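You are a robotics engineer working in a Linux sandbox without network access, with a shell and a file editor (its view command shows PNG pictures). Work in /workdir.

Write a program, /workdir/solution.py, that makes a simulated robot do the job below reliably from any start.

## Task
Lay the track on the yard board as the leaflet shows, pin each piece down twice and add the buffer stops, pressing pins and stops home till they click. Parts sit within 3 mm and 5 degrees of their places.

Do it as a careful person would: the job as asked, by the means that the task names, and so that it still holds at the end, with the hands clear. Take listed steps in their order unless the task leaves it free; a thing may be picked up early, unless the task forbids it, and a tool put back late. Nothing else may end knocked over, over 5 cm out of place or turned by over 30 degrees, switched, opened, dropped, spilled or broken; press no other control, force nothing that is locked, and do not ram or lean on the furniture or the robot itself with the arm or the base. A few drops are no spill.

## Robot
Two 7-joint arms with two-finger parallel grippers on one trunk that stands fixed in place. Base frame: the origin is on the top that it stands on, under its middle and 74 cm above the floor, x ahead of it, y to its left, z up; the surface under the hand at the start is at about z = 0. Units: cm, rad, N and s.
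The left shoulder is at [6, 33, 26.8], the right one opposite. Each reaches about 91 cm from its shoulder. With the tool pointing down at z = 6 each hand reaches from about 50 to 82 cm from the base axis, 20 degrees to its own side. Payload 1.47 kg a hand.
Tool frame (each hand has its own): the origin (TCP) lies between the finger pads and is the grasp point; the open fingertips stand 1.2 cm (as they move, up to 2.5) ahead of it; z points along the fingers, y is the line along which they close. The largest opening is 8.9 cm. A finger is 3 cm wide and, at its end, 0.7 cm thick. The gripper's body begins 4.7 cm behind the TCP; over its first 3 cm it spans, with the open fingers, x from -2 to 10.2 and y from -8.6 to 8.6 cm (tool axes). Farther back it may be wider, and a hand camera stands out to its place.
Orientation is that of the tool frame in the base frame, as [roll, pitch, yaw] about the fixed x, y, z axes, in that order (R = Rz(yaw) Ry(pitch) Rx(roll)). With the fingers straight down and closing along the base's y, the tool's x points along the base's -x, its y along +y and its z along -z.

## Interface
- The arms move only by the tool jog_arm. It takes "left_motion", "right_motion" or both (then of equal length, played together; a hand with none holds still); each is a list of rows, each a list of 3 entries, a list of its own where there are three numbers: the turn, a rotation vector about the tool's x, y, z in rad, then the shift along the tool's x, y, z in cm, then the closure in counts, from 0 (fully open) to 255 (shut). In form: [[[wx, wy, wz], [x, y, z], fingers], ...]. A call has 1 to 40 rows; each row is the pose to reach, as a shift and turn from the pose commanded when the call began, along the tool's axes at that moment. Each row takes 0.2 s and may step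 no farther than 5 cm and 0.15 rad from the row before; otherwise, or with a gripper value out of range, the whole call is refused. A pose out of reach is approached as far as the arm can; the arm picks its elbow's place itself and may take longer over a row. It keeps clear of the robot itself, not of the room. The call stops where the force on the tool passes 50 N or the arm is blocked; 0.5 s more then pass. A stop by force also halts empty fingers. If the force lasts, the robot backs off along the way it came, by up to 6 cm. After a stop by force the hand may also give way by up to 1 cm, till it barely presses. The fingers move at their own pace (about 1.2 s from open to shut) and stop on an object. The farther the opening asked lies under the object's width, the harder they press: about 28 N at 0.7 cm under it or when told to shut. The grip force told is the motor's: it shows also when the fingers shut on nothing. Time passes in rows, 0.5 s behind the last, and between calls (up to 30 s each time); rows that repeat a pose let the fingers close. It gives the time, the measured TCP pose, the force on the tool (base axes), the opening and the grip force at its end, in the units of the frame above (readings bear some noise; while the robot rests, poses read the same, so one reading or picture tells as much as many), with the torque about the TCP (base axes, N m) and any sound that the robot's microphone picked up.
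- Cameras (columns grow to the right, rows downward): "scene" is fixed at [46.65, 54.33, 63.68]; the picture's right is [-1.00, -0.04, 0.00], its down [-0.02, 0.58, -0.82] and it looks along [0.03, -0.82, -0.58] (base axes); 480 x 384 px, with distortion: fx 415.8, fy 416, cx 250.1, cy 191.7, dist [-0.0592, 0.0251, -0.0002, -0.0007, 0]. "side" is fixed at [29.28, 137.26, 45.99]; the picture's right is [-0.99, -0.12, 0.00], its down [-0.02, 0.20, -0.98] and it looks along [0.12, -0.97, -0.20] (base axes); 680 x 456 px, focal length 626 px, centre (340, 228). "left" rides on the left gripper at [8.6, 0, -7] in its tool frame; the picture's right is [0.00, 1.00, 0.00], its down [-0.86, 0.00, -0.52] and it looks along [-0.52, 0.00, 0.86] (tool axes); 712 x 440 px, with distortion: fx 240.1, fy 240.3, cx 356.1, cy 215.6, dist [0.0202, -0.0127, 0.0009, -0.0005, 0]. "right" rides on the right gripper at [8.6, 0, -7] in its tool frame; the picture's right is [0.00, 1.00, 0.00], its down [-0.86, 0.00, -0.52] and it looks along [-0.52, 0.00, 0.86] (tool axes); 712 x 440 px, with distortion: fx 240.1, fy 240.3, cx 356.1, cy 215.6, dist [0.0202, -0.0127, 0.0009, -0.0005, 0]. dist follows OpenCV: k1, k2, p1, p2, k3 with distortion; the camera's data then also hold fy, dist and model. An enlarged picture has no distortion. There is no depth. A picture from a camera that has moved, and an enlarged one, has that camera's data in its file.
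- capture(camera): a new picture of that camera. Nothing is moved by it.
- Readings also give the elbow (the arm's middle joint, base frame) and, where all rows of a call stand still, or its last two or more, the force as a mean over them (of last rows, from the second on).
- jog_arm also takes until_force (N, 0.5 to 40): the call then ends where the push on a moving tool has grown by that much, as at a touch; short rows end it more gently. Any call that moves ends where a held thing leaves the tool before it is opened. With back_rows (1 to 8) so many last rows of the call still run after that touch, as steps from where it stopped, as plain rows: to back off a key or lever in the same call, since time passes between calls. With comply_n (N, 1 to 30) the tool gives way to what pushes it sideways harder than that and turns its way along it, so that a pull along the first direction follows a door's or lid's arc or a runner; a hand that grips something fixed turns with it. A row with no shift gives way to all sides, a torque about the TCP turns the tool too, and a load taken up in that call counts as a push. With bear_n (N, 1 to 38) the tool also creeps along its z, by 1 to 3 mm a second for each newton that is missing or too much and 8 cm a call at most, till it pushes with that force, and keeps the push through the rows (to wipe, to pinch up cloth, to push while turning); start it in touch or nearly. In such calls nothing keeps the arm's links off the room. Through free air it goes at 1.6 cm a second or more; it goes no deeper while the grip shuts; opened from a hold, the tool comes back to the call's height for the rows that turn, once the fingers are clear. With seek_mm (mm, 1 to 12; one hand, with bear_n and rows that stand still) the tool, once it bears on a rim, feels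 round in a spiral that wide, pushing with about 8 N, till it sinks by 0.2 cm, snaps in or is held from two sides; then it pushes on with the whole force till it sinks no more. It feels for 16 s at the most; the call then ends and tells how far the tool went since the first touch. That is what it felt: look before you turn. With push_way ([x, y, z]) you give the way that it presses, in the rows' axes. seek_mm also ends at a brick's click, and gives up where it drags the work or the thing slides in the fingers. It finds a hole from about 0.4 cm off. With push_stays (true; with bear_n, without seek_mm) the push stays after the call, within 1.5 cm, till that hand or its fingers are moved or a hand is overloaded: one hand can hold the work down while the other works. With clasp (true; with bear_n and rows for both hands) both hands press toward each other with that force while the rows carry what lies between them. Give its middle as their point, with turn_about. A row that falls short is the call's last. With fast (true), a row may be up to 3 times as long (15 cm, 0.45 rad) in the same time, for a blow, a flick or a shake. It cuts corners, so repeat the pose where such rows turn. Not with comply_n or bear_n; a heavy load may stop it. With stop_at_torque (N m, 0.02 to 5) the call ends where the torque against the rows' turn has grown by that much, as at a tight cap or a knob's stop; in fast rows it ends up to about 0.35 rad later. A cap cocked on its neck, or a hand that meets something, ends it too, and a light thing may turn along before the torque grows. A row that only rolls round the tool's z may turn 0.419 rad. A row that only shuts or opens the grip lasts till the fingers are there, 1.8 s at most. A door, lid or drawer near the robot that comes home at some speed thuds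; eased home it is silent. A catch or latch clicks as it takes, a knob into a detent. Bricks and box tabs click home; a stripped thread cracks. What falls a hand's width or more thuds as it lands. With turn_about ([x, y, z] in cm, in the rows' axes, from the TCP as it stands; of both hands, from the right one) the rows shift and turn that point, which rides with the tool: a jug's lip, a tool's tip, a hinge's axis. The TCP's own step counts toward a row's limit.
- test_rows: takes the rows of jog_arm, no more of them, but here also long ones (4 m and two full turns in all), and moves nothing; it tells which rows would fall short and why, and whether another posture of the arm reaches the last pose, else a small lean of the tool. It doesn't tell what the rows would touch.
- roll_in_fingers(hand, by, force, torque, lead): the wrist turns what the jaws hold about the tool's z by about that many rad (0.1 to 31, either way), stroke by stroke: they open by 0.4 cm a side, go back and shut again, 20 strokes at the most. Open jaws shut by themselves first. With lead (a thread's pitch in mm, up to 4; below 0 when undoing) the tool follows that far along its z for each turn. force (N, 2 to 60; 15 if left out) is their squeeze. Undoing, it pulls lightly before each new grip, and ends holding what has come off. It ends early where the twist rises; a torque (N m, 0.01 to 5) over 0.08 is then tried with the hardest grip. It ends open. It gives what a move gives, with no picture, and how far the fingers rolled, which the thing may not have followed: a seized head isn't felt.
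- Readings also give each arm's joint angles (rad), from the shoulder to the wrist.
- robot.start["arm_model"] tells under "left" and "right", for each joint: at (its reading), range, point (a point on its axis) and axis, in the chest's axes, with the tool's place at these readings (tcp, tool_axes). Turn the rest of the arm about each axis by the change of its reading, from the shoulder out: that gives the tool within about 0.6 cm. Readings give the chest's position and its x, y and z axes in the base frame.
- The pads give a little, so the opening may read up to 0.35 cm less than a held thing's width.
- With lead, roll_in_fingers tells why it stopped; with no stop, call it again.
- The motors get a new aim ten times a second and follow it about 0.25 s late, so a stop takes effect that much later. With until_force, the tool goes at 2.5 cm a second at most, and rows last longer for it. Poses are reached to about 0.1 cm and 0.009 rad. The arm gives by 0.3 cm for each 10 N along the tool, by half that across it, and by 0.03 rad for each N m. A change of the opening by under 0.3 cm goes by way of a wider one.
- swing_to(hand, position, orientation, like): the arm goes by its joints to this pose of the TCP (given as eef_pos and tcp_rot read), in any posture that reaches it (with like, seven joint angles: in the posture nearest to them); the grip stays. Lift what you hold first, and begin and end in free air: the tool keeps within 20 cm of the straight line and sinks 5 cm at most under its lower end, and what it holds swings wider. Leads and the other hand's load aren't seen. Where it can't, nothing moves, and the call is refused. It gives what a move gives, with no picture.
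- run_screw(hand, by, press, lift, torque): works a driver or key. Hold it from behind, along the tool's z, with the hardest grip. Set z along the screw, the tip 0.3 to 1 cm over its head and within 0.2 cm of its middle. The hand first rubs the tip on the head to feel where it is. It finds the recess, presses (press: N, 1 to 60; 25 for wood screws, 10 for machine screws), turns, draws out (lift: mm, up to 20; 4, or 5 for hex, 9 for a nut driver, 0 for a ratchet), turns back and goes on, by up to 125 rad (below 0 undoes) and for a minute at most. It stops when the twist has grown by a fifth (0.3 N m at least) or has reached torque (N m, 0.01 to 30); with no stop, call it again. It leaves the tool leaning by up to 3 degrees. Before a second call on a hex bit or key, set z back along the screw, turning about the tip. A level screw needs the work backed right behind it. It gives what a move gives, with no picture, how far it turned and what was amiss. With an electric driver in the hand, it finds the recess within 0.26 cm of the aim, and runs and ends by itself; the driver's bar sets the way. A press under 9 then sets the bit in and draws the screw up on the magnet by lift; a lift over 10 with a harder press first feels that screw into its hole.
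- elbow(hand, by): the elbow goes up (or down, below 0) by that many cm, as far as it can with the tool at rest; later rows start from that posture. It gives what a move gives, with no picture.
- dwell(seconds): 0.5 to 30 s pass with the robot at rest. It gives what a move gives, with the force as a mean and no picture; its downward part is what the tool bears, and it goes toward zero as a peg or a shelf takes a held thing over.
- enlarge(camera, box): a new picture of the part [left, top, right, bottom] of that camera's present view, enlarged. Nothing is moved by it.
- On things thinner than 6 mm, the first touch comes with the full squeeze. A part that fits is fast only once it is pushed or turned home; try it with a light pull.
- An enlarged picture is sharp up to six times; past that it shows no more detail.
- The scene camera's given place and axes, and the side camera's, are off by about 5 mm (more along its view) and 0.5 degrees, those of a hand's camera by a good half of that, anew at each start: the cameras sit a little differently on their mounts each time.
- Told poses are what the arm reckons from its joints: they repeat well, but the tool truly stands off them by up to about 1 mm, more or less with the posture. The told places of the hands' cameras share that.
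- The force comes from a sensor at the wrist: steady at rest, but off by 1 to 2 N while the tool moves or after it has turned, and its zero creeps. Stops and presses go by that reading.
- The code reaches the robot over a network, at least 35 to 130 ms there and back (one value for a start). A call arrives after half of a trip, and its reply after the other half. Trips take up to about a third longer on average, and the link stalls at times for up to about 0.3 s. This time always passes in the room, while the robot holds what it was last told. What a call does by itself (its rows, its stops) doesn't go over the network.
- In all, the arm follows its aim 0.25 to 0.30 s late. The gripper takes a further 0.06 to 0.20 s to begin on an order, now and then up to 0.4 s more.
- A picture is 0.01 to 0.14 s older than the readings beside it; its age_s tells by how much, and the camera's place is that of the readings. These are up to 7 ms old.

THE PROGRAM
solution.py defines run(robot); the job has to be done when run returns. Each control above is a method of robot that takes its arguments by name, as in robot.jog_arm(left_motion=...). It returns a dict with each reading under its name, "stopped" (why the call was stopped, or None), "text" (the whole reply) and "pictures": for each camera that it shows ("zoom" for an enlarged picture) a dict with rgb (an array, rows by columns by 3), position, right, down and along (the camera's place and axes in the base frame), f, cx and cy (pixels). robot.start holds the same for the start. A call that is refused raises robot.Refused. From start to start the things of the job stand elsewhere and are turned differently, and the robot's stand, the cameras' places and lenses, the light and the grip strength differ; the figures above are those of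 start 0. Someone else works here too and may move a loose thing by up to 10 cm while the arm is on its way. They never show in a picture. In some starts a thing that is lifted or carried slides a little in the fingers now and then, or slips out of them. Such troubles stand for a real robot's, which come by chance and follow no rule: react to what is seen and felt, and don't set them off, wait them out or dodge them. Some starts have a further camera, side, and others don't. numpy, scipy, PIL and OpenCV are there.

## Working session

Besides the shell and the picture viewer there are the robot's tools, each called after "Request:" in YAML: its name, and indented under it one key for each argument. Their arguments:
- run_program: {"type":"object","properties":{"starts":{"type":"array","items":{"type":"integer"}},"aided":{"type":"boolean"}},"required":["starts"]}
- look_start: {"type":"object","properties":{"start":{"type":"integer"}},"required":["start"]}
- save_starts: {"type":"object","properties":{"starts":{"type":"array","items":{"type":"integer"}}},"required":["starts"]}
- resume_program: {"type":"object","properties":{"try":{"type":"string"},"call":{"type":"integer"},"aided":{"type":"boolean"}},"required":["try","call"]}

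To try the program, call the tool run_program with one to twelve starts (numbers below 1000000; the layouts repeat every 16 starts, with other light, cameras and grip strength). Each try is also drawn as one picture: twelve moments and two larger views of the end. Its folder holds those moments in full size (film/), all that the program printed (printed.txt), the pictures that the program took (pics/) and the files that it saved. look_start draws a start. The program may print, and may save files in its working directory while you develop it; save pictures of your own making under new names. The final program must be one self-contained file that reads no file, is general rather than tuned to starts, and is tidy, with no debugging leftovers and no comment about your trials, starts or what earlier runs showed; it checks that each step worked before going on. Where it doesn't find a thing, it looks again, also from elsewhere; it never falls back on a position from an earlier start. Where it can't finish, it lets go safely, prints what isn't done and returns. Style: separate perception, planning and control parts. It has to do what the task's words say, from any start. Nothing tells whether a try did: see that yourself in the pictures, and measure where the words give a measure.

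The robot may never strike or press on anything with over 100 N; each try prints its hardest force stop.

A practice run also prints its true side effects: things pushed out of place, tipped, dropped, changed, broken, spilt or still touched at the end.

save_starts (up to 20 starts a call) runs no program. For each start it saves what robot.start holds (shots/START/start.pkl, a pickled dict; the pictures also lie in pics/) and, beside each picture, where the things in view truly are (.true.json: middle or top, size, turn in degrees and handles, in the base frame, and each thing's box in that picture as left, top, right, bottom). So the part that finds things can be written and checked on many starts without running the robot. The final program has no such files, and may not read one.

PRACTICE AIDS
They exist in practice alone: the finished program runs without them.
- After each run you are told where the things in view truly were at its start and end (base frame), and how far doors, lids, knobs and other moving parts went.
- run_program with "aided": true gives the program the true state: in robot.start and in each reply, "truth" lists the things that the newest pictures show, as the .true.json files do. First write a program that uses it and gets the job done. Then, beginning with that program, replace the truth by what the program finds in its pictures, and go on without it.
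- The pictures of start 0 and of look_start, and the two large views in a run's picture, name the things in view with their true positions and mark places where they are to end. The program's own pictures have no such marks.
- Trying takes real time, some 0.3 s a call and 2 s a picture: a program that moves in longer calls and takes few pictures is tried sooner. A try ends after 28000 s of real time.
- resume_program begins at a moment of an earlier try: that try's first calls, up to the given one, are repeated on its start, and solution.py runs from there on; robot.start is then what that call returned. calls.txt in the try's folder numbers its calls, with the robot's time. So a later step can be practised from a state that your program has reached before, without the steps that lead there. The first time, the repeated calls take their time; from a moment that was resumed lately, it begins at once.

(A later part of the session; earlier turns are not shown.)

```bash
cd /workdir && cat src/d2_grasp.py
```

```text
class Relief:
    """The heights of the things on the table, as a map."""

    CELL = 0.1

    def __init__(self, bench, boxes):
        self.to_map = inv(bench @ pose((-70, -45, 0)))
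        heights = np.zeros((750, 1500), np.float32)
        for points in sorted((box.corners() for box in boxes), key=lambda points: points[:, 2].max()):
            cells = np.round(apply(self.to_map, points)[:, :2] / self.CELL).astype(np.int32)
            cv2.fillConvexPoly(heights, cv2.convexHull(cells), float(points[:, 2].max()))
        self.maps = {0: heights}

    def at(self, points, margin=0.0):
        """The greatest height within that margin of each point."""
        if margin not in self.maps:
            self.maps[margin] = ndimage.maximum_filter(self.maps[0], 2 * round(margin / self.CELL) + 1)
        cells = np.round(apply(self.to_map, points)[..., :2] / self.CELL).astype(int)
        cells = np.clip(cells, 0, np.array(self.maps[0].shape[::-1]) - 1)
        return self.maps[margin][cells[..., 1], cells[..., 0]]


Grasp = collections.namedtuple("Grasp", "name tool width opening cost")


def grasps_at(name, tips, axes, width, cost):
    """Grasps with the middle of the shut fingertips at that point, from a roomy and from a narrow opening."""
    tool = backed(pose(tips, axes), fingertip(width))
    return [Grasp(name, tool, width, width + room, cost + extra) for room, extra in ((1.4, 0), (0.7, 1))]


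def needle_grasps(pin):
    """Ways to hold a lying pin by its needle, with the head standing out on the side away from the camera."""
    axis = pin.frame[:3, 2]
    if not -0.3 < axis[2] < 0.75:
        return []
    axes = axes_from(axis[2] * axis - EZ, axis)
    return [grasp for depth, cost in ((0.48, 0), (0.33, 1.5)) for gap in (0.2, 0.5) for grasp in grasps_at(
        "needle", pin.middle + axes @ (HEAD_HALF + gap + FINGER_HALF, 0, depth), axes, 0.14, cost + 3 * (gap - 0.2))]


def top_grasps(pin):
    """Ways to hold a pin that stands on its needle just as it is pushed home."""
    axis = pin.frame[:3, 2]
    if axis[2] > -0.9:
        return []
    return [grasp for yaw in compass(12) for grasp in grasps_at(
        "top", pin.middle + HEAD_GRIP * axis, axes_from(axis, heading(yaw)), 2 * HEAD_RADIUS, 0)]


def head_grasps(pin):
    """Ways to lift a pin by its head, across it or by its two flat ends."""
    axis, grasps = pin.frame[:3, 2], []
    upright = abs(axis[2]) > 0.9
    for yaw, tilt, offset, depth in itertools.product(bearing(axis) + compass(12 if upright else 2), (0, 25, -20),
                                                      (0, 0.7, -0.7, 1.3, -1.3), (0.45, 0.28, 0.1)):
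        axes = pointing_down(yaw, tilt * DEG)
        cost = abs(tilt) / 15 + 1.2 * offset ** 2 + (2 if upright else 14) * (0.45 - depth)
        grasps += grasps_at("across", pin.middle + axes @ (offset, 0, depth), axes, 2 * HEAD_RADIUS, cost)
    if abs(axis[2]) < 0.6:
        for side, offset, tilt in itertools.product((-1, 1), (0, 0.6, -0.6, 1.0, -1.0, 1.25, -1.25), (0, 15)):
            axes = axes_from(axis[2] * axis - EZ, side * np.cross(EZ, axis)) @ rot(tilt * DEG * EY)
            cost = 2 + offset ** 2 + tilt / 8
            grasps += grasps_at("ends", pin.middle + axes @ (offset, 0, -0.17), axes, 2 * HEAD_HALF, cost)
    return grasps


def stop_grasps(stop):
    """Ways to hold a stop: across its width with the beam toward the camera to fit it, or anyhow to move it."""
    grasps, axes = [], stop.frame[:3, :3]
    if axes[2, 2] > 0.999:
        for tilt, offset, height in itertools.product((0, 15, -15), (0, 0.6, -0.6), (1.0, 1.5)):
            tips = apply(stop.frame, (offset, 0, height + FINGER_HALF * np.sin(abs(tilt) * DEG)))
            cost = abs(tilt) / 10 + abs(offset) + 3 * (height - 1)
            grasps += grasps_at("fit", tips, axes @ pointing_down(np.pi, tilt * DEG), STOP_WIDTH, cost)
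    middle = apply(stop.frame, 1.45 * EZ)
    for closing, width, extra in ((axes[:, 1], STOP_WIDTH, 0), (axes[:, 0], 2.5, 3)):
        if abs(closing[2]) < 0.6:
            for side, tilt, offset, depth in itertools.product((-1, 1), (0, 25, 45, -25), (0, 0.8, -0.8), (0.5, 0, -0.4)):
                tool = axes_from(closing[2] * closing - EZ, side * np.cross(EZ, closing)) @ rot(tilt * DEG * EY)
                still_off = angle_between(setting_way(stop.moved(inv(pose(axes=tool)))), -axes[:, 2] @ tool)
                cost = 8 + extra + abs(tilt) / 25 + abs(offset) - 3 * depth + 6 * still_off
                grasps += grasps_at("move", middle + tool @ (offset, 0, depth), tool, width, cost)
    return grasps


def piece_grasps(piece):
    """Ways to hold a track piece across its road so that the hand's camera sees both rings."""
    bend, grasps = ROADS[piece.kind][0], []
    best, lengths = (4.0, (4.0, 4.6, 5.2)) if piece.kind == "point" else (8.4, np.arange(3.4, 13.5))
    for length, back, tilt in itertools.product(lengths, (0, np.pi), (0, 7, 14, 21, 28)):
        share = length / PIECE_LENGTH
        extra = (length + FINGER_HALF) ** 2 / (2 * CURVE_RADIUS) if piece.kind == "point" else 0.0
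        tips = road(bend, share, extra / 2) + (0.38 + FINGER_HALF * np.sin(tilt * DEG)) * EZ
        axes = piece.frame[:3, :3] @ pointing_down(bend * CURVE_ANGLE * share + back, tilt * DEG)
        cost = 0.25 * abs(length - best) + (tilt / 9) ** 2
        for grasp in grasps_at("fit", apply(piece.frame, tips), axes, TRACK_WIDTH + extra, cost):
            sight = apply(inv(grasp.tool) @ piece.frame, rings_of(piece.kind)) - CAMERA_PLACE
            angles = np.arctan2(-sight[:, 0], sight[:, 2])
            if -6.5 * DEG < angles.min() and angles.max() < 65 * DEG:
                grasps.append(grasp)
    return grasps


@functools.lru_cache
def finger_undersides(width, opening):
    """Points under all that the fingers sweep as they shut from that opening, in the tool frame."""
    tip, points = max(fingertip(width), fingertip(opening)), []
    for half, thickness, back in ((FINGER_HALF - 0.05, 0.72, 0), (1.1, 1.45, 1.0), (1.6, 2.2, 3.6)):
        points += [(x, side * y, tip - back) for x in np.linspace(-half, half, 13) for side in (-1, 1)
                   for y in np.linspace(width / 2, opening / 2 + thickness, 6)]
    return np.array(points + [(x, side * (opening / 2 + y), tip - back) for x in (-FINGER_HALF, FINGER_HALF)
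                              for side in (-1, 1) for y in (0, 0.7) for back in np.arange(0.4, 3, 0.4)])


def hand_is_clear(relief, tool, opening):
    """Whether the gripper's body and camera stay over the things on the table."""
    spheres = hand_spheres(opening)
    spheres = spheres[spheres[:, 2] < -3]
    centres = apply(tool, spheres[:, :3])
    return np.all(centres[:, 2] - spheres[:, 3] > relief.at(centres, 2.0) + 0.3)


def tightness(grasp, relief):
    """A cost that grows as the room for the hand shrinks; infinite where there is none."""
    points = apply(grasp.tool, finger_undersides(grasp.width, grasp.opening))
    for margin, cost in ((0.6, 0), (0.3, 0.7), (0.1, 3), (0, 7)):
        if np.all(points[:, 2] > relief.at(points, margin) + 0.04):
            return cost if hand_is_clear(relief, grasp.tool, grasp.opening) else np.inf
    return np.inf


def places_of(goal):
    """The frames in which a part fills its place; a straight may lie either way round."""
    return [goal.frame] + [goal.frame @ flat_pose(PIECE_LENGTH, 0, 0, np.pi)] * (goal.kind == "straight")


def neighbours(part, others, gap):
    """Those of the others that come within that gap of the part, the nearest first."""
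    gaps = [distance_to(part.boxes(), other.corners()).min() for other in others]
    return [others[k] for k in np.argsort(gaps) if gaps[k] < gap and others[k] is not part]


def lowest_point(tool, opening, load=None):
    """The height of the lowest point of the fingers and their load."""
    points = corners((-FINGER_HALF, -opening / 2 - 0.7, 0), (FINGER_HALF, opening / 2 + 0.7, fingertip(opening)))
    if load is not None:
        shape = np.vstack([*HEAD_SOLIDS, NEEDLE_END * EZ])
        points = np.vstack([points, apply(load.frame, shape) if load.kind == "pin" else load.corners()])
    return apply(tool, points)[:, 2].min()


def approach(tool, opening, load=None):
    """The way down to this pose, from the height at which the hand is carried about."""
    return [raised(tool, max(1.5, CARRY_HEIGHT - lowest_point(tool, opening, load))), tool]


def pinning_chains(load, ring):
    """Ways to bring a held pin's needle to a ring: each begins with the camera straight over it."""
    upright = axes_from(load.frame[:3, 2] + 2 * EZ, EX).T
    tip, chains = apply(load.frame, NEEDLE_END * EZ), []
    for yaw in compass(12):
        axes = pointing_down(yaw) @ upright
        over, tool = approach(pose(ring - axes @ tip, axes), 2 * HEAD_RADIUS, load)
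        chains.append([pose(-CAMERA_PLACE[0] * heading(yaw)) @ over, over, tool])
    return chains


def hand_gap(tool, opening, others):
    """The least gap between a hand in that pose and the other spheres."""
    spheres = hand_spheres(opening)
    return (norm(apply(tool, spheres[:, :3])[:, None] - others[0]) - spheres[:, 3:] - others[1]).min()


def setting_way(load):
    """The direction in the tool frame that should point down as the load is set on the table."""
    axis = load.frame[:3, 2]
    if load.kind != "pin":
        down = -axis
    else:
        down = -EX if abs(axis[2]) > 0.85 else unit(EZ - axis[2] * axis)
    lean = min(angle_between(down, EZ), (50 if down[0] < 0 else 30) * DEG)
    return np.cos(lean) * EZ + np.sin(lean) * unit(down * (1, 1, 0))


def free_spots(scene, relief, size, shoulders):
    """Flat, empty spots of that radius on the table or the tray, the best for both arms first."""
    spots = apply(scene.bench, grid_points((28, 13), 1.0) + (32, -9, 0))
    levels = Relief(scene.bench, scene.fixtures()).at(spots)
    rim = relief.at(spots[:, None] + 0.7 * size * np.array([heading(angle) for angle in compass(12)]))
    good = (relief.at(spots, size) < levels + 0.01) & (rim.min(axis=1) > levels - 0.01) & (np.abs(levels - BOARD_TOP) > 0.01)
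    spots[:, 2] = levels
    cost = sum(0.2 * np.maximum(0, np.abs(norm((spots - shoulder)[:, :2]) - 48) - 14) for shoulder in shoulders)
    cost += 0.3 * np.maximum(0, 20 - norm(spots)) + 0.5 * levels + 0.04 * np.abs(apply(inv(scene.bench), spots)[:, 1] + 8)
    chosen = []
    for spot in spots[good][np.argsort(cost[good])]:
        if all(norm(spot - other) > 4 for other in chosen):
            chosen.append(spot)
    return chosen[:5]


def setting_poses(load, opening, spots, relief):
    """Tool poses that set the load down on one of the spots, and their costs."""
    down, poses, costs = setting_way(load), [], []
    middle = apply(load.frame, 1.2 * EZ) if load.kind == "pin" else load.middle
    for (rank, spot), yaw in itertools.product(enumerate(spots), compass(12)):
        axes = pointing_down(yaw) @ axes_from(down, EX).T
        tool = pose(spot - axes @ middle, axes)
        tool = raised(tool, spot[2] + 0.05 - lowest_point(tool, opening, load))
        if hand_is_clear(relief, tool, opening + 1.5):
            poses.append(tool)
            costs.append(0.5 * rank)
    return poses, costs


def taking_poses(pin, giver):
    """For the hand that takes a pin from the other: two poses to look from, the way in, and the grasp."""
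    grasp = backed(pose(apply(pin, HEAD_GRIP * EZ), axes_from(pin[:3, 2], giver[:3, 2])), fingertip(2 * HEAD_RADIUS))
    return [grasp @ pose((2.5, side, -6.5)) for side in (-6.5, 6.5)] + [backed(grasp, 2.2), grasp]


def offering_poses(load, bench):
    """Poses, low over the middle of the table, in which the left hand holds a pin's head out to the right one."""
    poses, costs = [], []
    for along, aside, yaw in itertools.product((14, 20, 26, 32, 38, 44), (-6, -12), (0, 20, -20, 40, -40)):
        axes = pointing_down((90 + yaw) * DEG, -41 * DEG)
        poses.append(pose(apply(bench, (along, aside, CARRY_HEIGHT + 2.4)) - axes @ load.middle, axes))
        costs.append(abs(along - 38) / 15 + abs(aside) / 20 + abs(yaw) / 60)
    return poses, costs


def holding_poses(scene, relief, pin):
    """Poses in which shut fingers, leaning away from a pin in the cork, hold its tray down; and their costs."""
    poses, costs = [], []
    for spot in apply(scene.tray, grid_points(CORK_HALF - 1.3, 1.9)) + CORK_TOP * EZ:
        away = (spot - pin.middle) * (1, 1, 0)
        if 4.5 < norm(away) < 8 and relief.at(spot, 2.0) < CORK_TOP + 0.1:
            for yaw in bearing(-away) + np.array([0, 35, -35, 70, -70]) * DEG:
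                axes = pointing_down(yaw, 48 * DEG)
                tool = pose(spot - axes @ (-FINGER_HALF, 0, fingertip(0)), axes)
                if hand_is_clear(relief, tool, 0):
                    poses.append(tool)
                    costs.append(0.3 * norm(away) + 2 * heading(yaw) @ unit(away))
    return poses, costs


def search_offsets(first, spacing):
    """Where to try next round a spot that was missed: along the first direction, then all round."""
    angles = bearing(first) + np.array([0, 180, 60, 240, 120, 300]) * DEG
    return [np.zeros(3)] + [spacing * heading(angle) for angle in angles] + [side * 2 * spacing * unit(first) for side in (1, -1)]
```

```bash
cd /workdir && cat src/c0_view.py src/c5_scene.py src/c4_board.py
```

```text
# ======================================================================================
# Perception
# ======================================================================================

def camera_frame(picture):
    axes = np.column_stack([picture["right"], picture["down"], picture["along"]])
    return pose(picture["position"], Rotation.from_matrix(axes).as_matrix())


class View:
    """A picture together with its camera."""

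    def __init__(self, picture, tool=None, mount=None, opening=None):
        self.rgb = np.asarray(picture["rgb"], np.float32)
        self.height, self.width = self.rgb.shape[:2]
        self.frame = camera_frame(picture) if tool is None else tool @ mount
        self.focal = np.array([picture["f"], picture.get("fy", picture["f"])])
        self.centre = np.array([picture["cx"], picture["cy"]]) - 0.5
        self.dist = np.array(picture.get("dist", np.zeros(5)), float)
        self.tool, self.opening = tool, opening
        self.gray = self.rgb.mean(axis=2)

    @property
    def eye(self):
        return self.frame[:3, 3]

    def project(self, points, frame=None):
        local = apply(inv(self.frame if frame is None else frame), points)
        depth = np.maximum(local[..., 2], 1e-3)
        x, y = local[..., 0] / depth, local[..., 1] / depth
        if self.dist.any():
            k1, k2, p1, p2, _ = self.dist
            x, y = np.clip(x, -5, 5), np.clip(y, -5, 5)
            r2 = np.minimum(x * x + y * y, 3.5)
            gain = 1 + k1 * r2 + k2 * r2 * r2
            x, y = (x * gain + 2 * p1 * x * y + p2 * (r2 + 2 * x * x),
                    y * gain + 2 * p2 * x * y + p1 * (r2 + 2 * y * y))
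        return np.stack([x, y], axis=-1) * self.focal + self.centre

    def rays(self, pixels):
        flat = (np.asarray(pixels, float).reshape(-1, 1, 2) - self.centre) / self.focal
        if self.dist.any() and len(flat):
            flat = cv2.undistortPoints(flat, np.eye(3), self.dist)
        rays = unit(np.column_stack([flat[:, 0], np.ones(len(flat))])) @ self.frame[:3, :3].T
        return rays.reshape(np.shape(pixels)[:-1] + (3,))

    def on_level(self, pixels, z):
        """Where the rays of these pixels meet the level z."""
        rays = self.rays(pixels)
        return self.eye + rays * ((z - self.eye[2]) / np.minimum(rays[..., 2:], -1e-3))

    def scale(self, point):
        """Pixels per cm at that point."""
        return self.focal[0] / max((point - self.eye) @ self.frame[:3, 2], 1.0)

    def holds(self, pixels, border=0):
        x, y = pixels[..., 0], pixels[..., 1]
        return (x >= border) & (x <= self.width - 1 - border) & (y >= border) & (y <= self.height - 1 - border)


def sample(image, pixels):
    return ndimage.map_coordinates(image, [pixels[..., 1], pixels[..., 0]], order=1, mode="nearest")


def triangulate(views, pixels):
    """The point where the rays of one pixel from each view meet, and by how much they miss it."""
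    rays = np.array([view.rays(pixel) for view, pixel in zip(views, pixels)])
    across = np.eye(3) - np.einsum("ni,nj->nij", rays, rays)
    point = np.linalg.lstsq(across.sum(axis=0), sum(a @ view.eye for a, view in zip(across, views)), rcond=None)[0]
    return point, norm(across[0] @ (point - views[0].eye))


def shows(view, part, least=0.5):
    """Whether the view shows the part in that pose."""
    if part.kind in ROADS:
        rings = apply(part.frame, rings_of(part.kind))
        return all(find_ring(view, ring, 0.45) is not None for ring in rings[in_sight(view, rings, 12)])
    shape = silhouette(view, HEAD_SOLIDS if part.kind == "pin" else [BEAM[1::2]], part.frame) & ~hidden_by_fingers(view)
    return np.sum(shape & red_mask(view)) >= least * shape.sum()


def pin_slide(view, pin):
    """How far the lower rim of a pin between the fingers shows from where it should, in cm."""
    toward_eye = unit(np.cross(np.cross(pin[:3, 2], view.eye - pin[:3, 3]), pin[:3, 2]))
    rim = apply(pin, 0.82 * EZ) + HEAD_RADIUS * toward_eye
    sideways = np.cross(pin[:3, 2], toward_eye)
    steps = np.arange(-60, 121) * 0.01
    line = rim + np.outer(steps, np.cross(unit(view.eye - rim), sideways))
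    pixels = view.project(line + np.linspace(-0.2, 0.2, 9)[:, None, None] * sideways)
    red = sample(np.float32(red_mask(view)), pixels).mean(axis=0) > 0.4
    return steps[np.cumsum(red - 0.4).argmax()]


def find_held_pin(views, guess):
    """The pose of a pin that the other hand holds out, near the guess."""
    outlines = [max(red_patches(view, guess.middle), key=lambda outline: red_match(outline, guess), default=None)
                for view in views]
    if None not in outlines:
        pin = Part("pin", fit_pin(outlines, guess.frame)[0])
        near = norm(pin.middle - guess.middle) < 1.2 and angle_between(pin.frame[:3, 2], guess.frame[:3, 2]) < 15 * DEG
        if near and min(red_match(outline, pin) for outline in outlines) > 0.6:
            return pin
    raise Trouble("the pin does not sit well in the fingers")


def find_held_piece(views, guess):
    """The pose of a piece held level, from a view of each ring: the near one places it, the far one turns it."""
    rings = apply(guess.frame, rings_of(guess.kind))
    seen = [find_ring(view, ring, 1.1) for view, ring in zip(views, rings)]
    if any(place is None for place in seen):
        raise Trouble(f"the {guess.kind} has slid in the fingers")
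    near, far = np.argsort(norm(rings - views[0].eye))
    seen[far] = seen[near] + unit(seen[far] - seen[near]) * norm(rings[1] - rings[0])
    return guess.moved(flat_fit(rings, seen, 0))


def ring_error(piece, goal):
    """How far the piece's rings are from their places; heights are seen less well and count half."""
    rings, places = (apply(part.frame, rings_of(goal.kind)) for part in (piece, goal))
    orders = (1, -1) if goal.kind == "straight" else (1,)
    return min(norm((rings[::order] - places) * (1, 1, 0.5)).max() for order in orders)


def find_in_both(views, finder, guess):
    """A mark near the guess, where the rays to it from both views meet, or None."""
    seen = [finder(view, guess, 0.5) for view in views]
    if any(place is None for place in seen) or norm(seen[0] - seen[1]) > 0.25:
        return None
    return triangulate(views, [view.project(place) for view, place in zip(views, seen)])[0]


def settled(part):
    """The part set level on the nearest of the kit's surfaces, if it was seen nearly so."""
    def nearest(height, levels, within):
        level = min(levels, key=lambda level: abs(level - height))
        return level if abs(level - height) < within else height

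    frame, levels = part.frame.copy(), (0, TRAY_TOP, BOARD_TOP, CORK_TOP)
    if part.kind == "pin":
        if abs(frame[2, 2]) < 0.1:
            frame = pin_pose(frame[:3, 3], frame[:3, 2] * (1, 1, 0))
            frame[2, 3] = nearest(frame[2, 3] - HEAD_RADIUS, levels, 0.25) + HEAD_RADIUS
        elif abs(frame[2, 2]) > np.cos(4 * DEG):
            frame = pin_pose(frame[:3, 3], frame[2, 2] * EZ)
    elif frame[2, 2] > np.cos(1.5 * DEG):
        height = nearest(part.middle[2] - MIDDLES[part.kind][2], (0, TRAY_TOP, BATTEN_TOP, BOARD_TOP), 0.3)
        frame = flat_pose(*frame[:2, 3], height, bearing(frame[:3, 0]))
    return Part(part.kind, frame)


class Scene:
    """What is known of the things on the table."""

    def __init__(self):
        self.board, self.bench, self.tray = None, None, None
        self.loose, self.doubts = [], []
        self.done, self.measured = [], {}

    def goal(self, step):
        """The part of that step in its place: as measured from close by, or else by the board's pose."""
        return step.moved(self.measured.get(step, self.board))

    def fixtures(self):
        boxes = [Box(self.board, (*-BOARD_HALF, 0), (*BOARD_HALF, BOARD_TOP))]
        return boxes + [Box(self.tray, low, high) for low, high in TRAY_BLOCKS if self.tray is not None]

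    def boxes(self, without=None):
        parts = [part for part in self.loose if part is not without] + [self.goal(step) for step in self.done]
        return self.fixtures() + [box for part in parts for box in part.boxes()]

    def is_pinned(self, piece):
        return any(pin in self.done for pin in pins_of(piece))

    def forget(self, part):
        self.loose = [other for other in self.loose if other is not part]

    def in_cork(self, pin):
        return self.tray is not None and norm(apply(self.tray, CORK_HOLES + EZ) - pin.middle).min() < 0.9

    def needle_sorted(self, part):
        """An upright pin points down only over a hole, and no needle reaches under the table."""
        if part.kind != "pin":
            return part
        if abs(part.frame[2, 2]) > 0.9:
            over_hole = self.in_cork(part) or norm((apply(self.board, HOLES) - part.middle)[:, :2]).min() < 0.7
            wrong = over_hole == (part.frame[2, 2] > 0)
        else:
            wrong = apply(part.frame, NEEDLE_END * EZ)[2] < -0.4
        return Part("pin", pin_pose(part.middle, -part.frame[:3, 2])) if wrong else part

    def update(self, views, centre, radius):
        """Take in what two views show round that centre, and return the loose parts seen there."""
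        def covered(part):
            size = {"pin": 1.1, "stop": 2.0}.get(part.kind, 0.8)
            middles = apply(part.frame, rings_of(part.kind)) if part.kind in ROADS else [part.middle]
            points = np.array([middle + size * heading(angle) for middle in middles for angle in compass(6)])
            return (norm(part.middle - centre) < 1.25 * radius and (part.kind not in ROADS or radius > 8)
                    and all(in_sight(view, points, 2).all() for view in views))

        def among(part, others):
            return any(other.kind == part.kind and norm(other.middle - part.middle) < 1 for other in others)

        seen, doubts = find_red_parts(views, centre)
        if radius > 8:
            seen += find_pieces(views, centre, radius + 8)
        if radius > 12:
            tray = find_cork(views, centre, radius, self.bench)
            self.tray = self.tray if tray is None else tray
        for step in list(self.done):
            goal = self.goal(step)
            if covered(goal) and not (step in PIECES and self.is_pinned(step)) and not any(shows(view, goal) for view in views):
                self.done.remove(step)
        fitted = [self.goal(step) for step in self.done]
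        seen = [settled(self.needle_sorted(part)) for part in seen if covered(part) and not among(part, fitted)]
        self.loose = [part for part in self.loose if not covered(part) and not among(part, seen)] + seen
        self.doubts = [point for point in self.doubts if norm(point - centre) > 0.8 * radius]
        self.doubts += [point for point in doubts if covered(Part("pin", pose(point)))
                        and all(norm(point - part.middle) > 1.6 for part in fitted)]
        return seen


def best_match(evidence, places, marks, blanks, yaws):
    """The level pose at which the evidence is high on the marks and low on the blanks, and its score."""
    cell = norm(places[0, 1] - places[0, 0])
    points = np.vstack([marks, blanks])
    weights = np.r_[np.full(len(marks), 1 / len(marks)), np.full(len(blanks), -1 / len(blanks))]
    reach = int(norm(points[:, :2]).max() / cell) + 3
    best = None, -np.inf
    for yaw in yaws:
        template = np.zeros((2 * reach + 1,) * 2, np.float32)
        columns, rows = np.round(apply(turn(yaw * EZ), points)[:, :2].T / cell).astype(int) + reach
        np.add.at(template, (rows, columns), weights)
        scores = cv2.filter2D(np.float32(evidence), -1, template, borderType=cv2.BORDER_CONSTANT)
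        place, score = peak_place(scores, places)
        if score > best[1]:
            best = flat_pose(place[0], place[1], 0, yaw), score
    return best


def grid_points(half, step):
    x, y = np.meshgrid(*[np.linspace(-size, size, int(2 * size / step) + 1) for size in half])
    return np.column_stack([x.ravel(), y.ravel(), np.zeros(x.size)])


def board_pattern():
    """Points on the dark shoulders that line the roads, and points on the board's bare wood."""
    def lines(offset):
        return np.vstack([apply(place, road(bend, np.linspace(0, 1, 60), offset)) * (1, 1, 0)
                          for kind, place in LAYOUT for bend in ROADS[kind]])

    def away_from(points, others, gap):
        return points[norm(points[:, None] - others).min(axis=1) > gap]

    shoulders = away_from(np.vstack([lines(2.05), lines(-2.05)]), lines(0), 2.0)
    return shoulders, away_from(grid_points(BOARD_HALF - (3.5, 1), 0.45), shoulders, 0.9)


def match_board(view, centre, radius, cell, yaws):
    """The board's likeliest pose by the pattern of its shoulders, and a score that is near 1 for a full match."""
    gray, places = patch(view, view.gray, centre * (1, 1, 0) + (BOARD_TOP + 0.1) * EZ, radius, cell)
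    shade = np.log(gray + 10)
    width = int(0.9 / cell) * 2 + 1
    lines = cv2.morphologyEx(shade, cv2.MORPH_BLACKHAT, cv2.getStructuringElement(cv2.MORPH_ELLIPSE, (width, width)))
    evidence = np.minimum(lines / 0.4, 1) * in_sight(view, places, 2)
    return best_match(ndimage.gaussian_filter(evidence, 0.6), places, *board_pattern(), yaws)


def fit_holes(views, guess, holes, reach=0.7):
    """The level pose near the guess at which these holes show in the views, or None."""
    pairs = [(hole, find_hole(view, apply(guess, hole), reach))
             for view in views for hole in holes[in_sight(view, apply(guess, holes))]]
    pairs = [pair for pair in pairs if pair[1] is not None]
    while len(pairs) >= 9:
        holes, seen = map(np.array, zip(*pairs))
        frame = flat_fit(holes, seen, 0)
        errors = norm(apply(frame, holes) - seen)
        if errors.max() < 0.2:
            return frame
        del pairs[errors.argmax()]
    return None


def find_board(views, guess):
    """The board's exact pose from views that show most of it, or None."""
    yaws = bearing(guess[:3, 0]) + np.arange(-8, 8.1, 0.5) * DEG
    rough = max((match_board(view, guess[:3, 3], 40, 0.2, yaws) for view in views), key=lambda match: match[1])[0]
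    return fit_holes(views, rough, HOLES)


def find_cork(views, centre, radius, bench):
    """The frame of the tray with the cork block, by the block's orange top and its holes, or None."""
    evidence = []
    for view in views:
        warmth, places = patch(view, np.log((view.rgb[..., 0] + 5) / (view.rgb[..., 1] + 5)),
                               centre * (1, 1, 0) + CORK_TOP * EZ, radius + 10, 0.2)
        evidence.append(np.where(warmth < 0.7, np.maximum(warmth, 0), 0) * in_sight(view, places))
    around = grid_points(CORK_HALF + 1, 0.25)
    inside = np.all(np.abs(around[:, :2]) < CORK_HALF, axis=1)
    rim = inside & np.any(np.abs(around[:, :2]) > CORK_HALF - 1.5, axis=1)
    yaws = bearing(bench[:3, 0]) + np.arange(-45, 46, 2) * DEG
    rough = best_match(np.min(evidence, axis=0), places, around[rim], around[~inside], yaws)[0]
    if all(in_sight(view, apply(rough, CORK_HOLES)).all() for view in views):
        return fit_holes(views, rough, CORK_HOLES)
    return None


def bench_frame(views, board):
    """The board's frame, turned if need be so that y points away from the side where the loose red parts lie."""
    lead = 0
    for view in views:
        if 10 < view.eye[2]:
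            rows, columns = np.nonzero(red_mask(view))
            x, y, _ = apply(inv(board), view.on_level(np.column_stack([columns, rows]), 1.2)).T
            lead += np.sum(np.sign(y)[(np.abs(x) < 50) & (np.abs(y) > 9) & (np.abs(y) < 30)])
    return board if lead < 0 else board @ turn(np.pi * EZ)
```

```bash
cd /workdir && cat exp/dbg.py build.sh rs.py lg tb ed.py lib.py; ls; ls tries 2>/dev/null | tail -20
```

```text
import time,pickle,traceback,base64,zlib
np.set_printoptions(precision=2,suppress=True,linewidth=250)
LOG=open('log.txt','w')
def log(*a): print(*a,file=LOG,flush=True)
_call=Link.call
NCALL=[0]; HANDS={}; JOB=[]; RESUME=None; MAXCALL=2500; STOP_AFTER=None; NOTES=[]
class Halt(BaseException): pass
def _c(self,name,**k):
    if NCALL[0]>=MAXCALL: raise Halt()
    NCALL[0]+=1
    try: r=_call(self,name,**k)
    except Trouble as e: log('#',NCALL[0],'REFUSED',e); NCALL[0]-=1; raise
    h=k.get('hand') or k.get('camera') or ('left' if 'left_motion' in k else 'right')
    if name in('capture','enlarge'):
        p=r['pictures']['zoom' if name=='enlarge' else h]
        R=self.readings
        pickle.dump(dict(cam=h,pic={a:b for a,b in p.items() if a!='rgb'},sig=int(np.asarray(p['rgb'],np.int64).sum()),read={a:b for a,b in R.items() if a.startswith(('left_','right_'))},truth=r.get('truth'),mount=HANDS[h].mount if h in HANDS else None),open('v%04d.pkl'%NCALL[0],'wb'))
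        log('#',NCALL[0],'pic',h[0])
    elif name!='test_rows':
        log('#',NCALL[0],name[:3],h[0],'t%.0f'%r['time'],uv(r[h+'_eef_pos']),'F',np.array(r[h+'_force']),'w',r[h+'_grip_width'],'uf' if 'until_force' in k else '',r['stopped'] or '',[l for l in r['text'].split('\n') if not l.startswith(('left_','right_','time','chest','stopped','hardest','stops so')) and 'joints allow' not in l and 'mean' not in l] or '')
    return r
Link.call=_c
def uv(p):
    B=JOB[0].scene.bench
    return np.array(p) if B is None else apply(inv(B),p)
def desc(p):
    if isinstance(p,Part):
        B=JOB[0].scene.bench; a=(p.frame[:3,2] if p.kind=='pin' else p.frame[:3,0])@B[:3,:3]
        return '%s(%.2f,%.2f,%.2f|%.0f,%.0f)'%(p.kind,*uv(p.middle),bearing(a)/DEG,np.arcsin(np.clip(a[2],-1,1))/DEG)
    if isinstance(p,Hand): return p.side
    if isinstance(p,Way): return 'Way(%.1f %s %s %s)'%(p.cost,desc(p.part),p.hand.side,[(g.name,round(g.opening,1),round(g.cost,1)) for g in p.grasps[:1]])
    if isinstance(p,(float,int,bool,np.floating,np.bool_)): return '%.2f'%p
    if isinstance(p,np.ndarray) and p.shape==(3,): return str(uv(p))
    if p is None: return 'None'
    return ''
def wrap(owner,name,before=True):
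    f=owner[name] if isinstance(owner,dict) else getattr(owner,name)
    def g(*a,**k):
        if before: log('>',name,*map(desc,a))
        try: r=f(*a,**k)
        except Exception as e:
            if not hasattr(e,'told'):
                e.told=1; log('!!',NCALL[0],name,e if isinstance(e,Trouble) else traceback.format_exc()); NOTES.append('%d:%s'%(NCALL[0],str(e)[:60]))
            raise
        if not before: log('=',name,*map(desc,a),'->',desc(r))
        return r
    if isinstance(owner,dict): owner[name]=g
    else: setattr(owner,name,g)
for _o,_ns in ((Scout,'calibrate inspect observe measure_place find get_bearings'),(Handler,'pick put_down move_aside clear_round hand_over pull_from_cork'),(Job,'set_piece insert_pin push_in press_home recover review attempt stand_clear')):
    for _n in _ns.split():
        if hasattr(_o,_n): wrap(_o,_n)
for _n in 'find_held_pin find_held_piece pin_slide ring_error find_in_both mount_from_fingers'.split(): wrap(globals(),_n,False)
_upd=Scene.update
def _u(self,views,centre,radius):
    t=time.process_time(); n=len(self.done); r=_upd(self,views,centre,radius)
    log('PAIR',NCALL[0]-2,NCALL[0],'x',np.round(centre,2).tolist(),radius,'cpu%.1f'%(time.process_time()-t),*map(desc,r),'doubts',*[uv(d) for d in self.doubts],'tray' if self.tray is not None else 'NOTRAY','UNDONE' if len(self.done)<n else '')
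    return r
Scene.update=_u
def _pack(job):
    sc=job.scene; P=lambda p:None if p is None else (p.kind,p.frame)
    return dict(n=NCALL[0],start=JOB[1],scene={k:v for k,v in vars(sc).items() if k not in('loose','done','measured')},loose=[P(p) for p in sc.loose],done=[STEPS.index(s) for s in sc.done],measured={STEPS.index(s):v for s,v in sc.measured.items()},tried=job.handler.tried,
        hands={s:dict({k:v for k,v in vars(h).items() if k not in('link','other','planner','lens','load')},load=P(h.load)) for s,h in HANDS.items()})
_att=Job.attempt
def _a(self,step):
    if STOP_AFTER is not None and STEPS.index(step)>STOP_AFTER: raise Halt()
    log('STEP',STEPS.index(step),'call',NCALL[0]); pickle.dump(_pack(self),open('s%04d.pkl'%NCALL[0],'wb')); return _att(self,step)
Job.attempt=_a
_ini=Job.__init__
def _i(self,robot):
    st=pickle.loads(zlib.decompress(base64.b64decode(RESUME))) if RESUME else None
    now=dict(robot.start)
    if st:
        robot.start.update(st['start']); robot.start['pictures']={h:dict(p,rgb=np.zeros((440,712,3))) for h,p in st['start']['pictures'].items()}
    _ini(self,robot); HANDS.update(left=self.left,right=self.right)
    s0={k:v for k,v in robot.start.items() if k not in('text','truth')}; s0['pictures']={h:{a:b for a,b in p.items() if a!='rgb'} for h,p in s0['pictures'].items()}
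    JOB[:]=[self,s0]
    if st:
        self.link.readings.update(now); sc=self.scene; vars(sc).update(st['scene']); NCALL[0]=st['n']
        sc.loose=[Part(*p) for p in st['loose']]; sc.done=[STEPS[k] for k in st['done']]; sc.measured={STEPS[k]:v for k,v in st['measured'].items()}; self.handler.tried=st['tried']
        for s,h in HANDS.items(): vars(h).update(st['hands'][s]); h.load=h.load and Part(*h.load)
        self.scout.set_board(sc.board,sc.bench); self.scout.get_bearings=lambda p:None
Job.__init__=_i
_run=run
def run(robot):
    try: _run(robot)
    except Halt: print('halted')
    except Exception: log(traceback.format_exc()); print(traceback.format_exc()[-600:])
    print(NCALL[0],'calls',len(NOTES),'troubles')
cat src/*.py exp/dbg.py "$@" > solution.py; python3 - < chk.py; date
import sys,base64,zlib
d='runs/'+sys.argv[1].replace('_','_start')
open('exp/_resume.py','w').write('RESUME=%r\n'%base64.b64encode(zlib.compress(open('%s/s%04d.pkl'%(d,int(sys.argv[2])),'rb').read()))+'\n'.join(sys.argv[3:])+'\n')
#!/bin/bash
# lg RUN_START [lo hi] : log without calls, or with calls between lo and hi
f=runs/${1/_/_start}/log.txt
if [ -z "$2" ]; then grep -v '^#' $f | cut -c1-${W:-330}; else awk -v a=$2 -v b=$3 '/^# /{n=$2} n>=a && n<=b' $f | cut -c1-${W:-230}; fi
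#!/bin/bash
for d in runs/$1_*; do echo "== ${d#runs/}: $(grep -E '^!!|^> (move_aside|press_home|pull_from|clear_round)' $d/log.txt | cut -c3-${W:-95} | head -${N:-7} | tr '\n' ';')"; done
def sub(f,a,b,n=1):
    f=f if '/' in f else __import__('glob').glob('/workdir/src/'+f+'*')[0]
    s=open(f).read(); assert s.count(a)>=1,(f,a); assert n==0 or s.count(a)==1,('many',f,a); open(f,'w').write(s.replace(a,b))
def redef(f,name,new):
    """replace the def (function or method) of that name"""
    import ast,glob
    f=glob.glob('/workdir/src/'+f+'*')[0]; s=open(f).read(); L=s.split('\n')
    N=[n for n in ast.walk(ast.parse(s)) if isinstance(n,(ast.FunctionDef,ast.ClassDef)) and n.name==name]; assert len(N)==1,(name,len(N))
    n=N[0]; a=min([n.lineno]+[d.lineno for d in n.decorator_list])-1; b=n.end_lineno
    if not new.strip():
        while b<len(L)-1 and not L[b].strip() and (n.col_offset==0 or L[b+1].strip()): b+=1
        L[a:b]=[]
    else: L[a:b]=new.strip('\n').split('\n')
    open(f,'w').write('\n'.join(L))
import glob,pickle,os,sys,time,json
from PIL import Image
for _f in sorted(glob.glob('/workdir/src/*.py')): exec(compile(open(_f).read(),_f,'exec'))
np.set_printoptions(precision=3,suppress=True,linewidth=200)
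def save(f,a): Image.fromarray(np.clip(np.asarray(a),0,255).astype(np.uint8)).save(f)
def start(i): return pickle.load(open(f'shots/{i}/start.pkl','rb'))
def toolof(r,h): return pose(r[h+'_eef_pos'],Rotation.from_euler('xyz',r[h+'_tcp_rot']).as_matrix())
def views(d,only=None):
    ix=f'{d}/index.json'
    if not os.path.exists(ix): json.dump({str(int(np.array(Image.open(f).convert('RGB'),np.int64).sum())):f for f in glob.glob(d+'/pics/*.png')},open(ix,'w'))
    sig=json.load(open(ix)); out={}
    for f in sorted(glob.glob(d+'/v*.pkl')):
        n=int(f[-8:-4])
        if only is not None and n not in only: continue
        r=pickle.load(open(f,'rb'))
        if str(r['sig']) not in sig: continue
        r['pic']['rgb']=np.array(Image.open(sig[str(r['sig'])]).convert('RGB')); v=View(r['pic']); v.told=v.frame; v.cam=r['cam']; v.truth=r['truth']; v.read=r['read']; v.n=n
        if v.cam in('left','right'): v.tool=toolof(r['read'],v.cam); v.opening=r['read'][v.cam+'_grip_width']
        if r.get('mount') is not None: v.frame=v.tool@r['mount']
        elif (d,v.cam) in MOUNTS: v.frame=v.tool@MOUNTS[d,v.cam]
        out[n]=v
    return out
def ortho(v,F,x0,x1,y0,y1,z,res):
    X,Y=np.meshgrid(np.arange(x0,x1,res),np.arange(y1,y0,-res)); m=v.project(apply(F,np.stack([X,Y,X*0+z],-1))).astype(np.float32)
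    return cv2.remap(v.rgb,m[...,0],m[...,1],cv2.INTER_LINEAR)
def grid(ims,n):
    h=max(i.shape[0] for i in ims);w=max(i.shape[1] for i in ims)
    M=np.zeros((h*((len(ims)+n-1)//n),w*n,3),np.uint8)
    for k,i in enumerate(ims): M[k//n*h:k//n*h+i.shape[0],k%n*w:k%n*w+i.shape[1]]=np.clip(i if i.ndim==3 else i[...,None],0,255)
    return M
def label(im,t): 
    im=np.ascontiguousarray(np.clip(im,0,255).astype(np.uint8)); cv2.putText(im,str(t),(3,14),0,.5,(0,255,255),1,cv2.LINE_AA); return im
MOUNTS=pickle.load(open('/workdir/exp/mounts.pkl','rb')) if os.path.exists('/workdir/exp/mounts.pkl') else {}
NOM=pose([8.6,0,-7],Rotation.from_matrix(np.array([[0,1,0],[-.8556,0,-.5177],[-.5177,0,.8556]]).T).as_matrix())
def runs(p): return sorted(glob.glob('runs/%s_*'%p),key=lambda s:int(s.split('start')[1]))
def trueboard(d):
    import tr
    t=[t for t in tr.truth(int(d.split('start')[1])%16) if t['name']=='yard board'][0]; return flat_pose(*t['centre'][:2],0,t['yaw']*DEG)
def drawpin(v,P,o=None,r=2.4,size=260):
    c=v.project(apply(P,[0,0,.6])); s=size/(2*r*v.scale(P[:3,3])); A=np.array([[s,0,size/2-s*c[0]],[0,s,size/2-s*c[1]]])
    im=np.ascontiguousarray(np.clip(cv2.warpAffine(v.rgb,A,(size,size),flags=cv2.INTER_CUBIC)*1.3,0,255).astype(np.uint8)); f=lambda p:np.round((p*s+A[:,2])*16).astype(np.int32)
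    m=np.zeros((size,size),np.uint8)
    for so in HEAD_SOLIDS: cv2.fillConvexPoly(m,cv2.convexHull(f(v.project(apply(P,so)))),1,shift=4)
    for k in cv2.findContours(m,cv2.RETR_EXTERNAL,cv2.CHAIN_APPROX_NONE)[0]:
        for p in k[::3,0]: im[p[1],p[0]]=(0,255,0)
    cv2.circle(im,tuple(int(x) for x in f(v.project(apply(P,[0,0,NEEDLE_END])))),40,(0,255,0),1,cv2.LINE_AA,4)
    if o is not None:
        for p in f(o.pixels[::2])//16:
            if 0<=p[0]<size and 0<=p[1]<size: im[p[1],p[0]]=(0,200,255)
    return im
def pairs(d):
    V=views(d); out=[]
    for l in open(d+'/log.txt'):
        if l.startswith('PAIR'):
            w=l.split(); p=np.array(eval(l[l.index('['):l.index(']')+1])); r=float(l[l.index(']')+1:].split()[0])
            if int(w[1]) in V and int(w[2]) in V: out.append(((V[int(w[1])],V[int(w[2])]),p,r))
    return out
def truepins(d):
    import tr
    return [t for t in tr.truth(int(d.split('start')[1])%16) if t['name']=='push pin']
def crop(v,p,r,size=260,gain=1.3):
    c=v.project(p); s=size/(2*r*v.scale(p)); A=np.array([[s,0,size/2-s*c[0]],[0,s,size/2-s*c[1]]])
    im=np.ascontiguousarray(np.clip(cv2.warpAffine(v.rgb,A,(size,size),flags=cv2.INTER_CUBIC)*gain,0,255).astype(np.uint8))
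    return im,lambda P:np.round((v.project(P)*s+A[:,2])*16).astype(np.int32)
def rd(r): return 'runs/'+r.replace('_','_start')
def loadjob(r,n):
    """the job as at the last attempt begun at or before call n, with the readings of the last picture at or before n"""
    d=rd(r); pick=lambda c:pickle.load(open([f for f in sorted(glob.glob(d+'/%s0*.pkl'%c)+glob.glob(d+'/%s1*.pkl'%c)) if int(f[-8:-4])<=n][-1],'rb'))
    st=pick('s')
    class Rb: pass
    rb=Rb(); rb.start=dict(st['start']); rb.start['pictures']={h:dict(p,rgb=np.zeros((440,712,3))) for h,p in st['start']['pictures'].items()}
    J=Job(rb); sc=J.scene; vars(sc).update(st['scene'])
    try: J.link.readings.update(pick('v')['read'])
    except IndexError: pass
    sc.loose=[Part(*p) for p in st['loose']]; sc.done=[STEPS[k] for k in st['done']]; sc.measured={STEPS[k]:v for k,v in st['measured'].items()}
    for h in (J.left,J.right): vars(h).update(st['hands'][h.side]); h.load=h.load and Part(*h.load)
    J.scout.set_board(sc.board,sc.bench); J.uv=lambda p:apply(inv(sc.bench),p); J.xy=lambda *p:apply(sc.bench,p)
    J.near=lambda *p:min(sc.loose,key=lambda q:norm(J.uv(q.middle)[:2]-p))
    return J
build.sh
chk.py
ed.py
exp
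lg
lib.py
mont.py
pics
rs.py
runs
sh.py
shots
show
solution.py
src
start0
tb
tr.py
util.py
v
```

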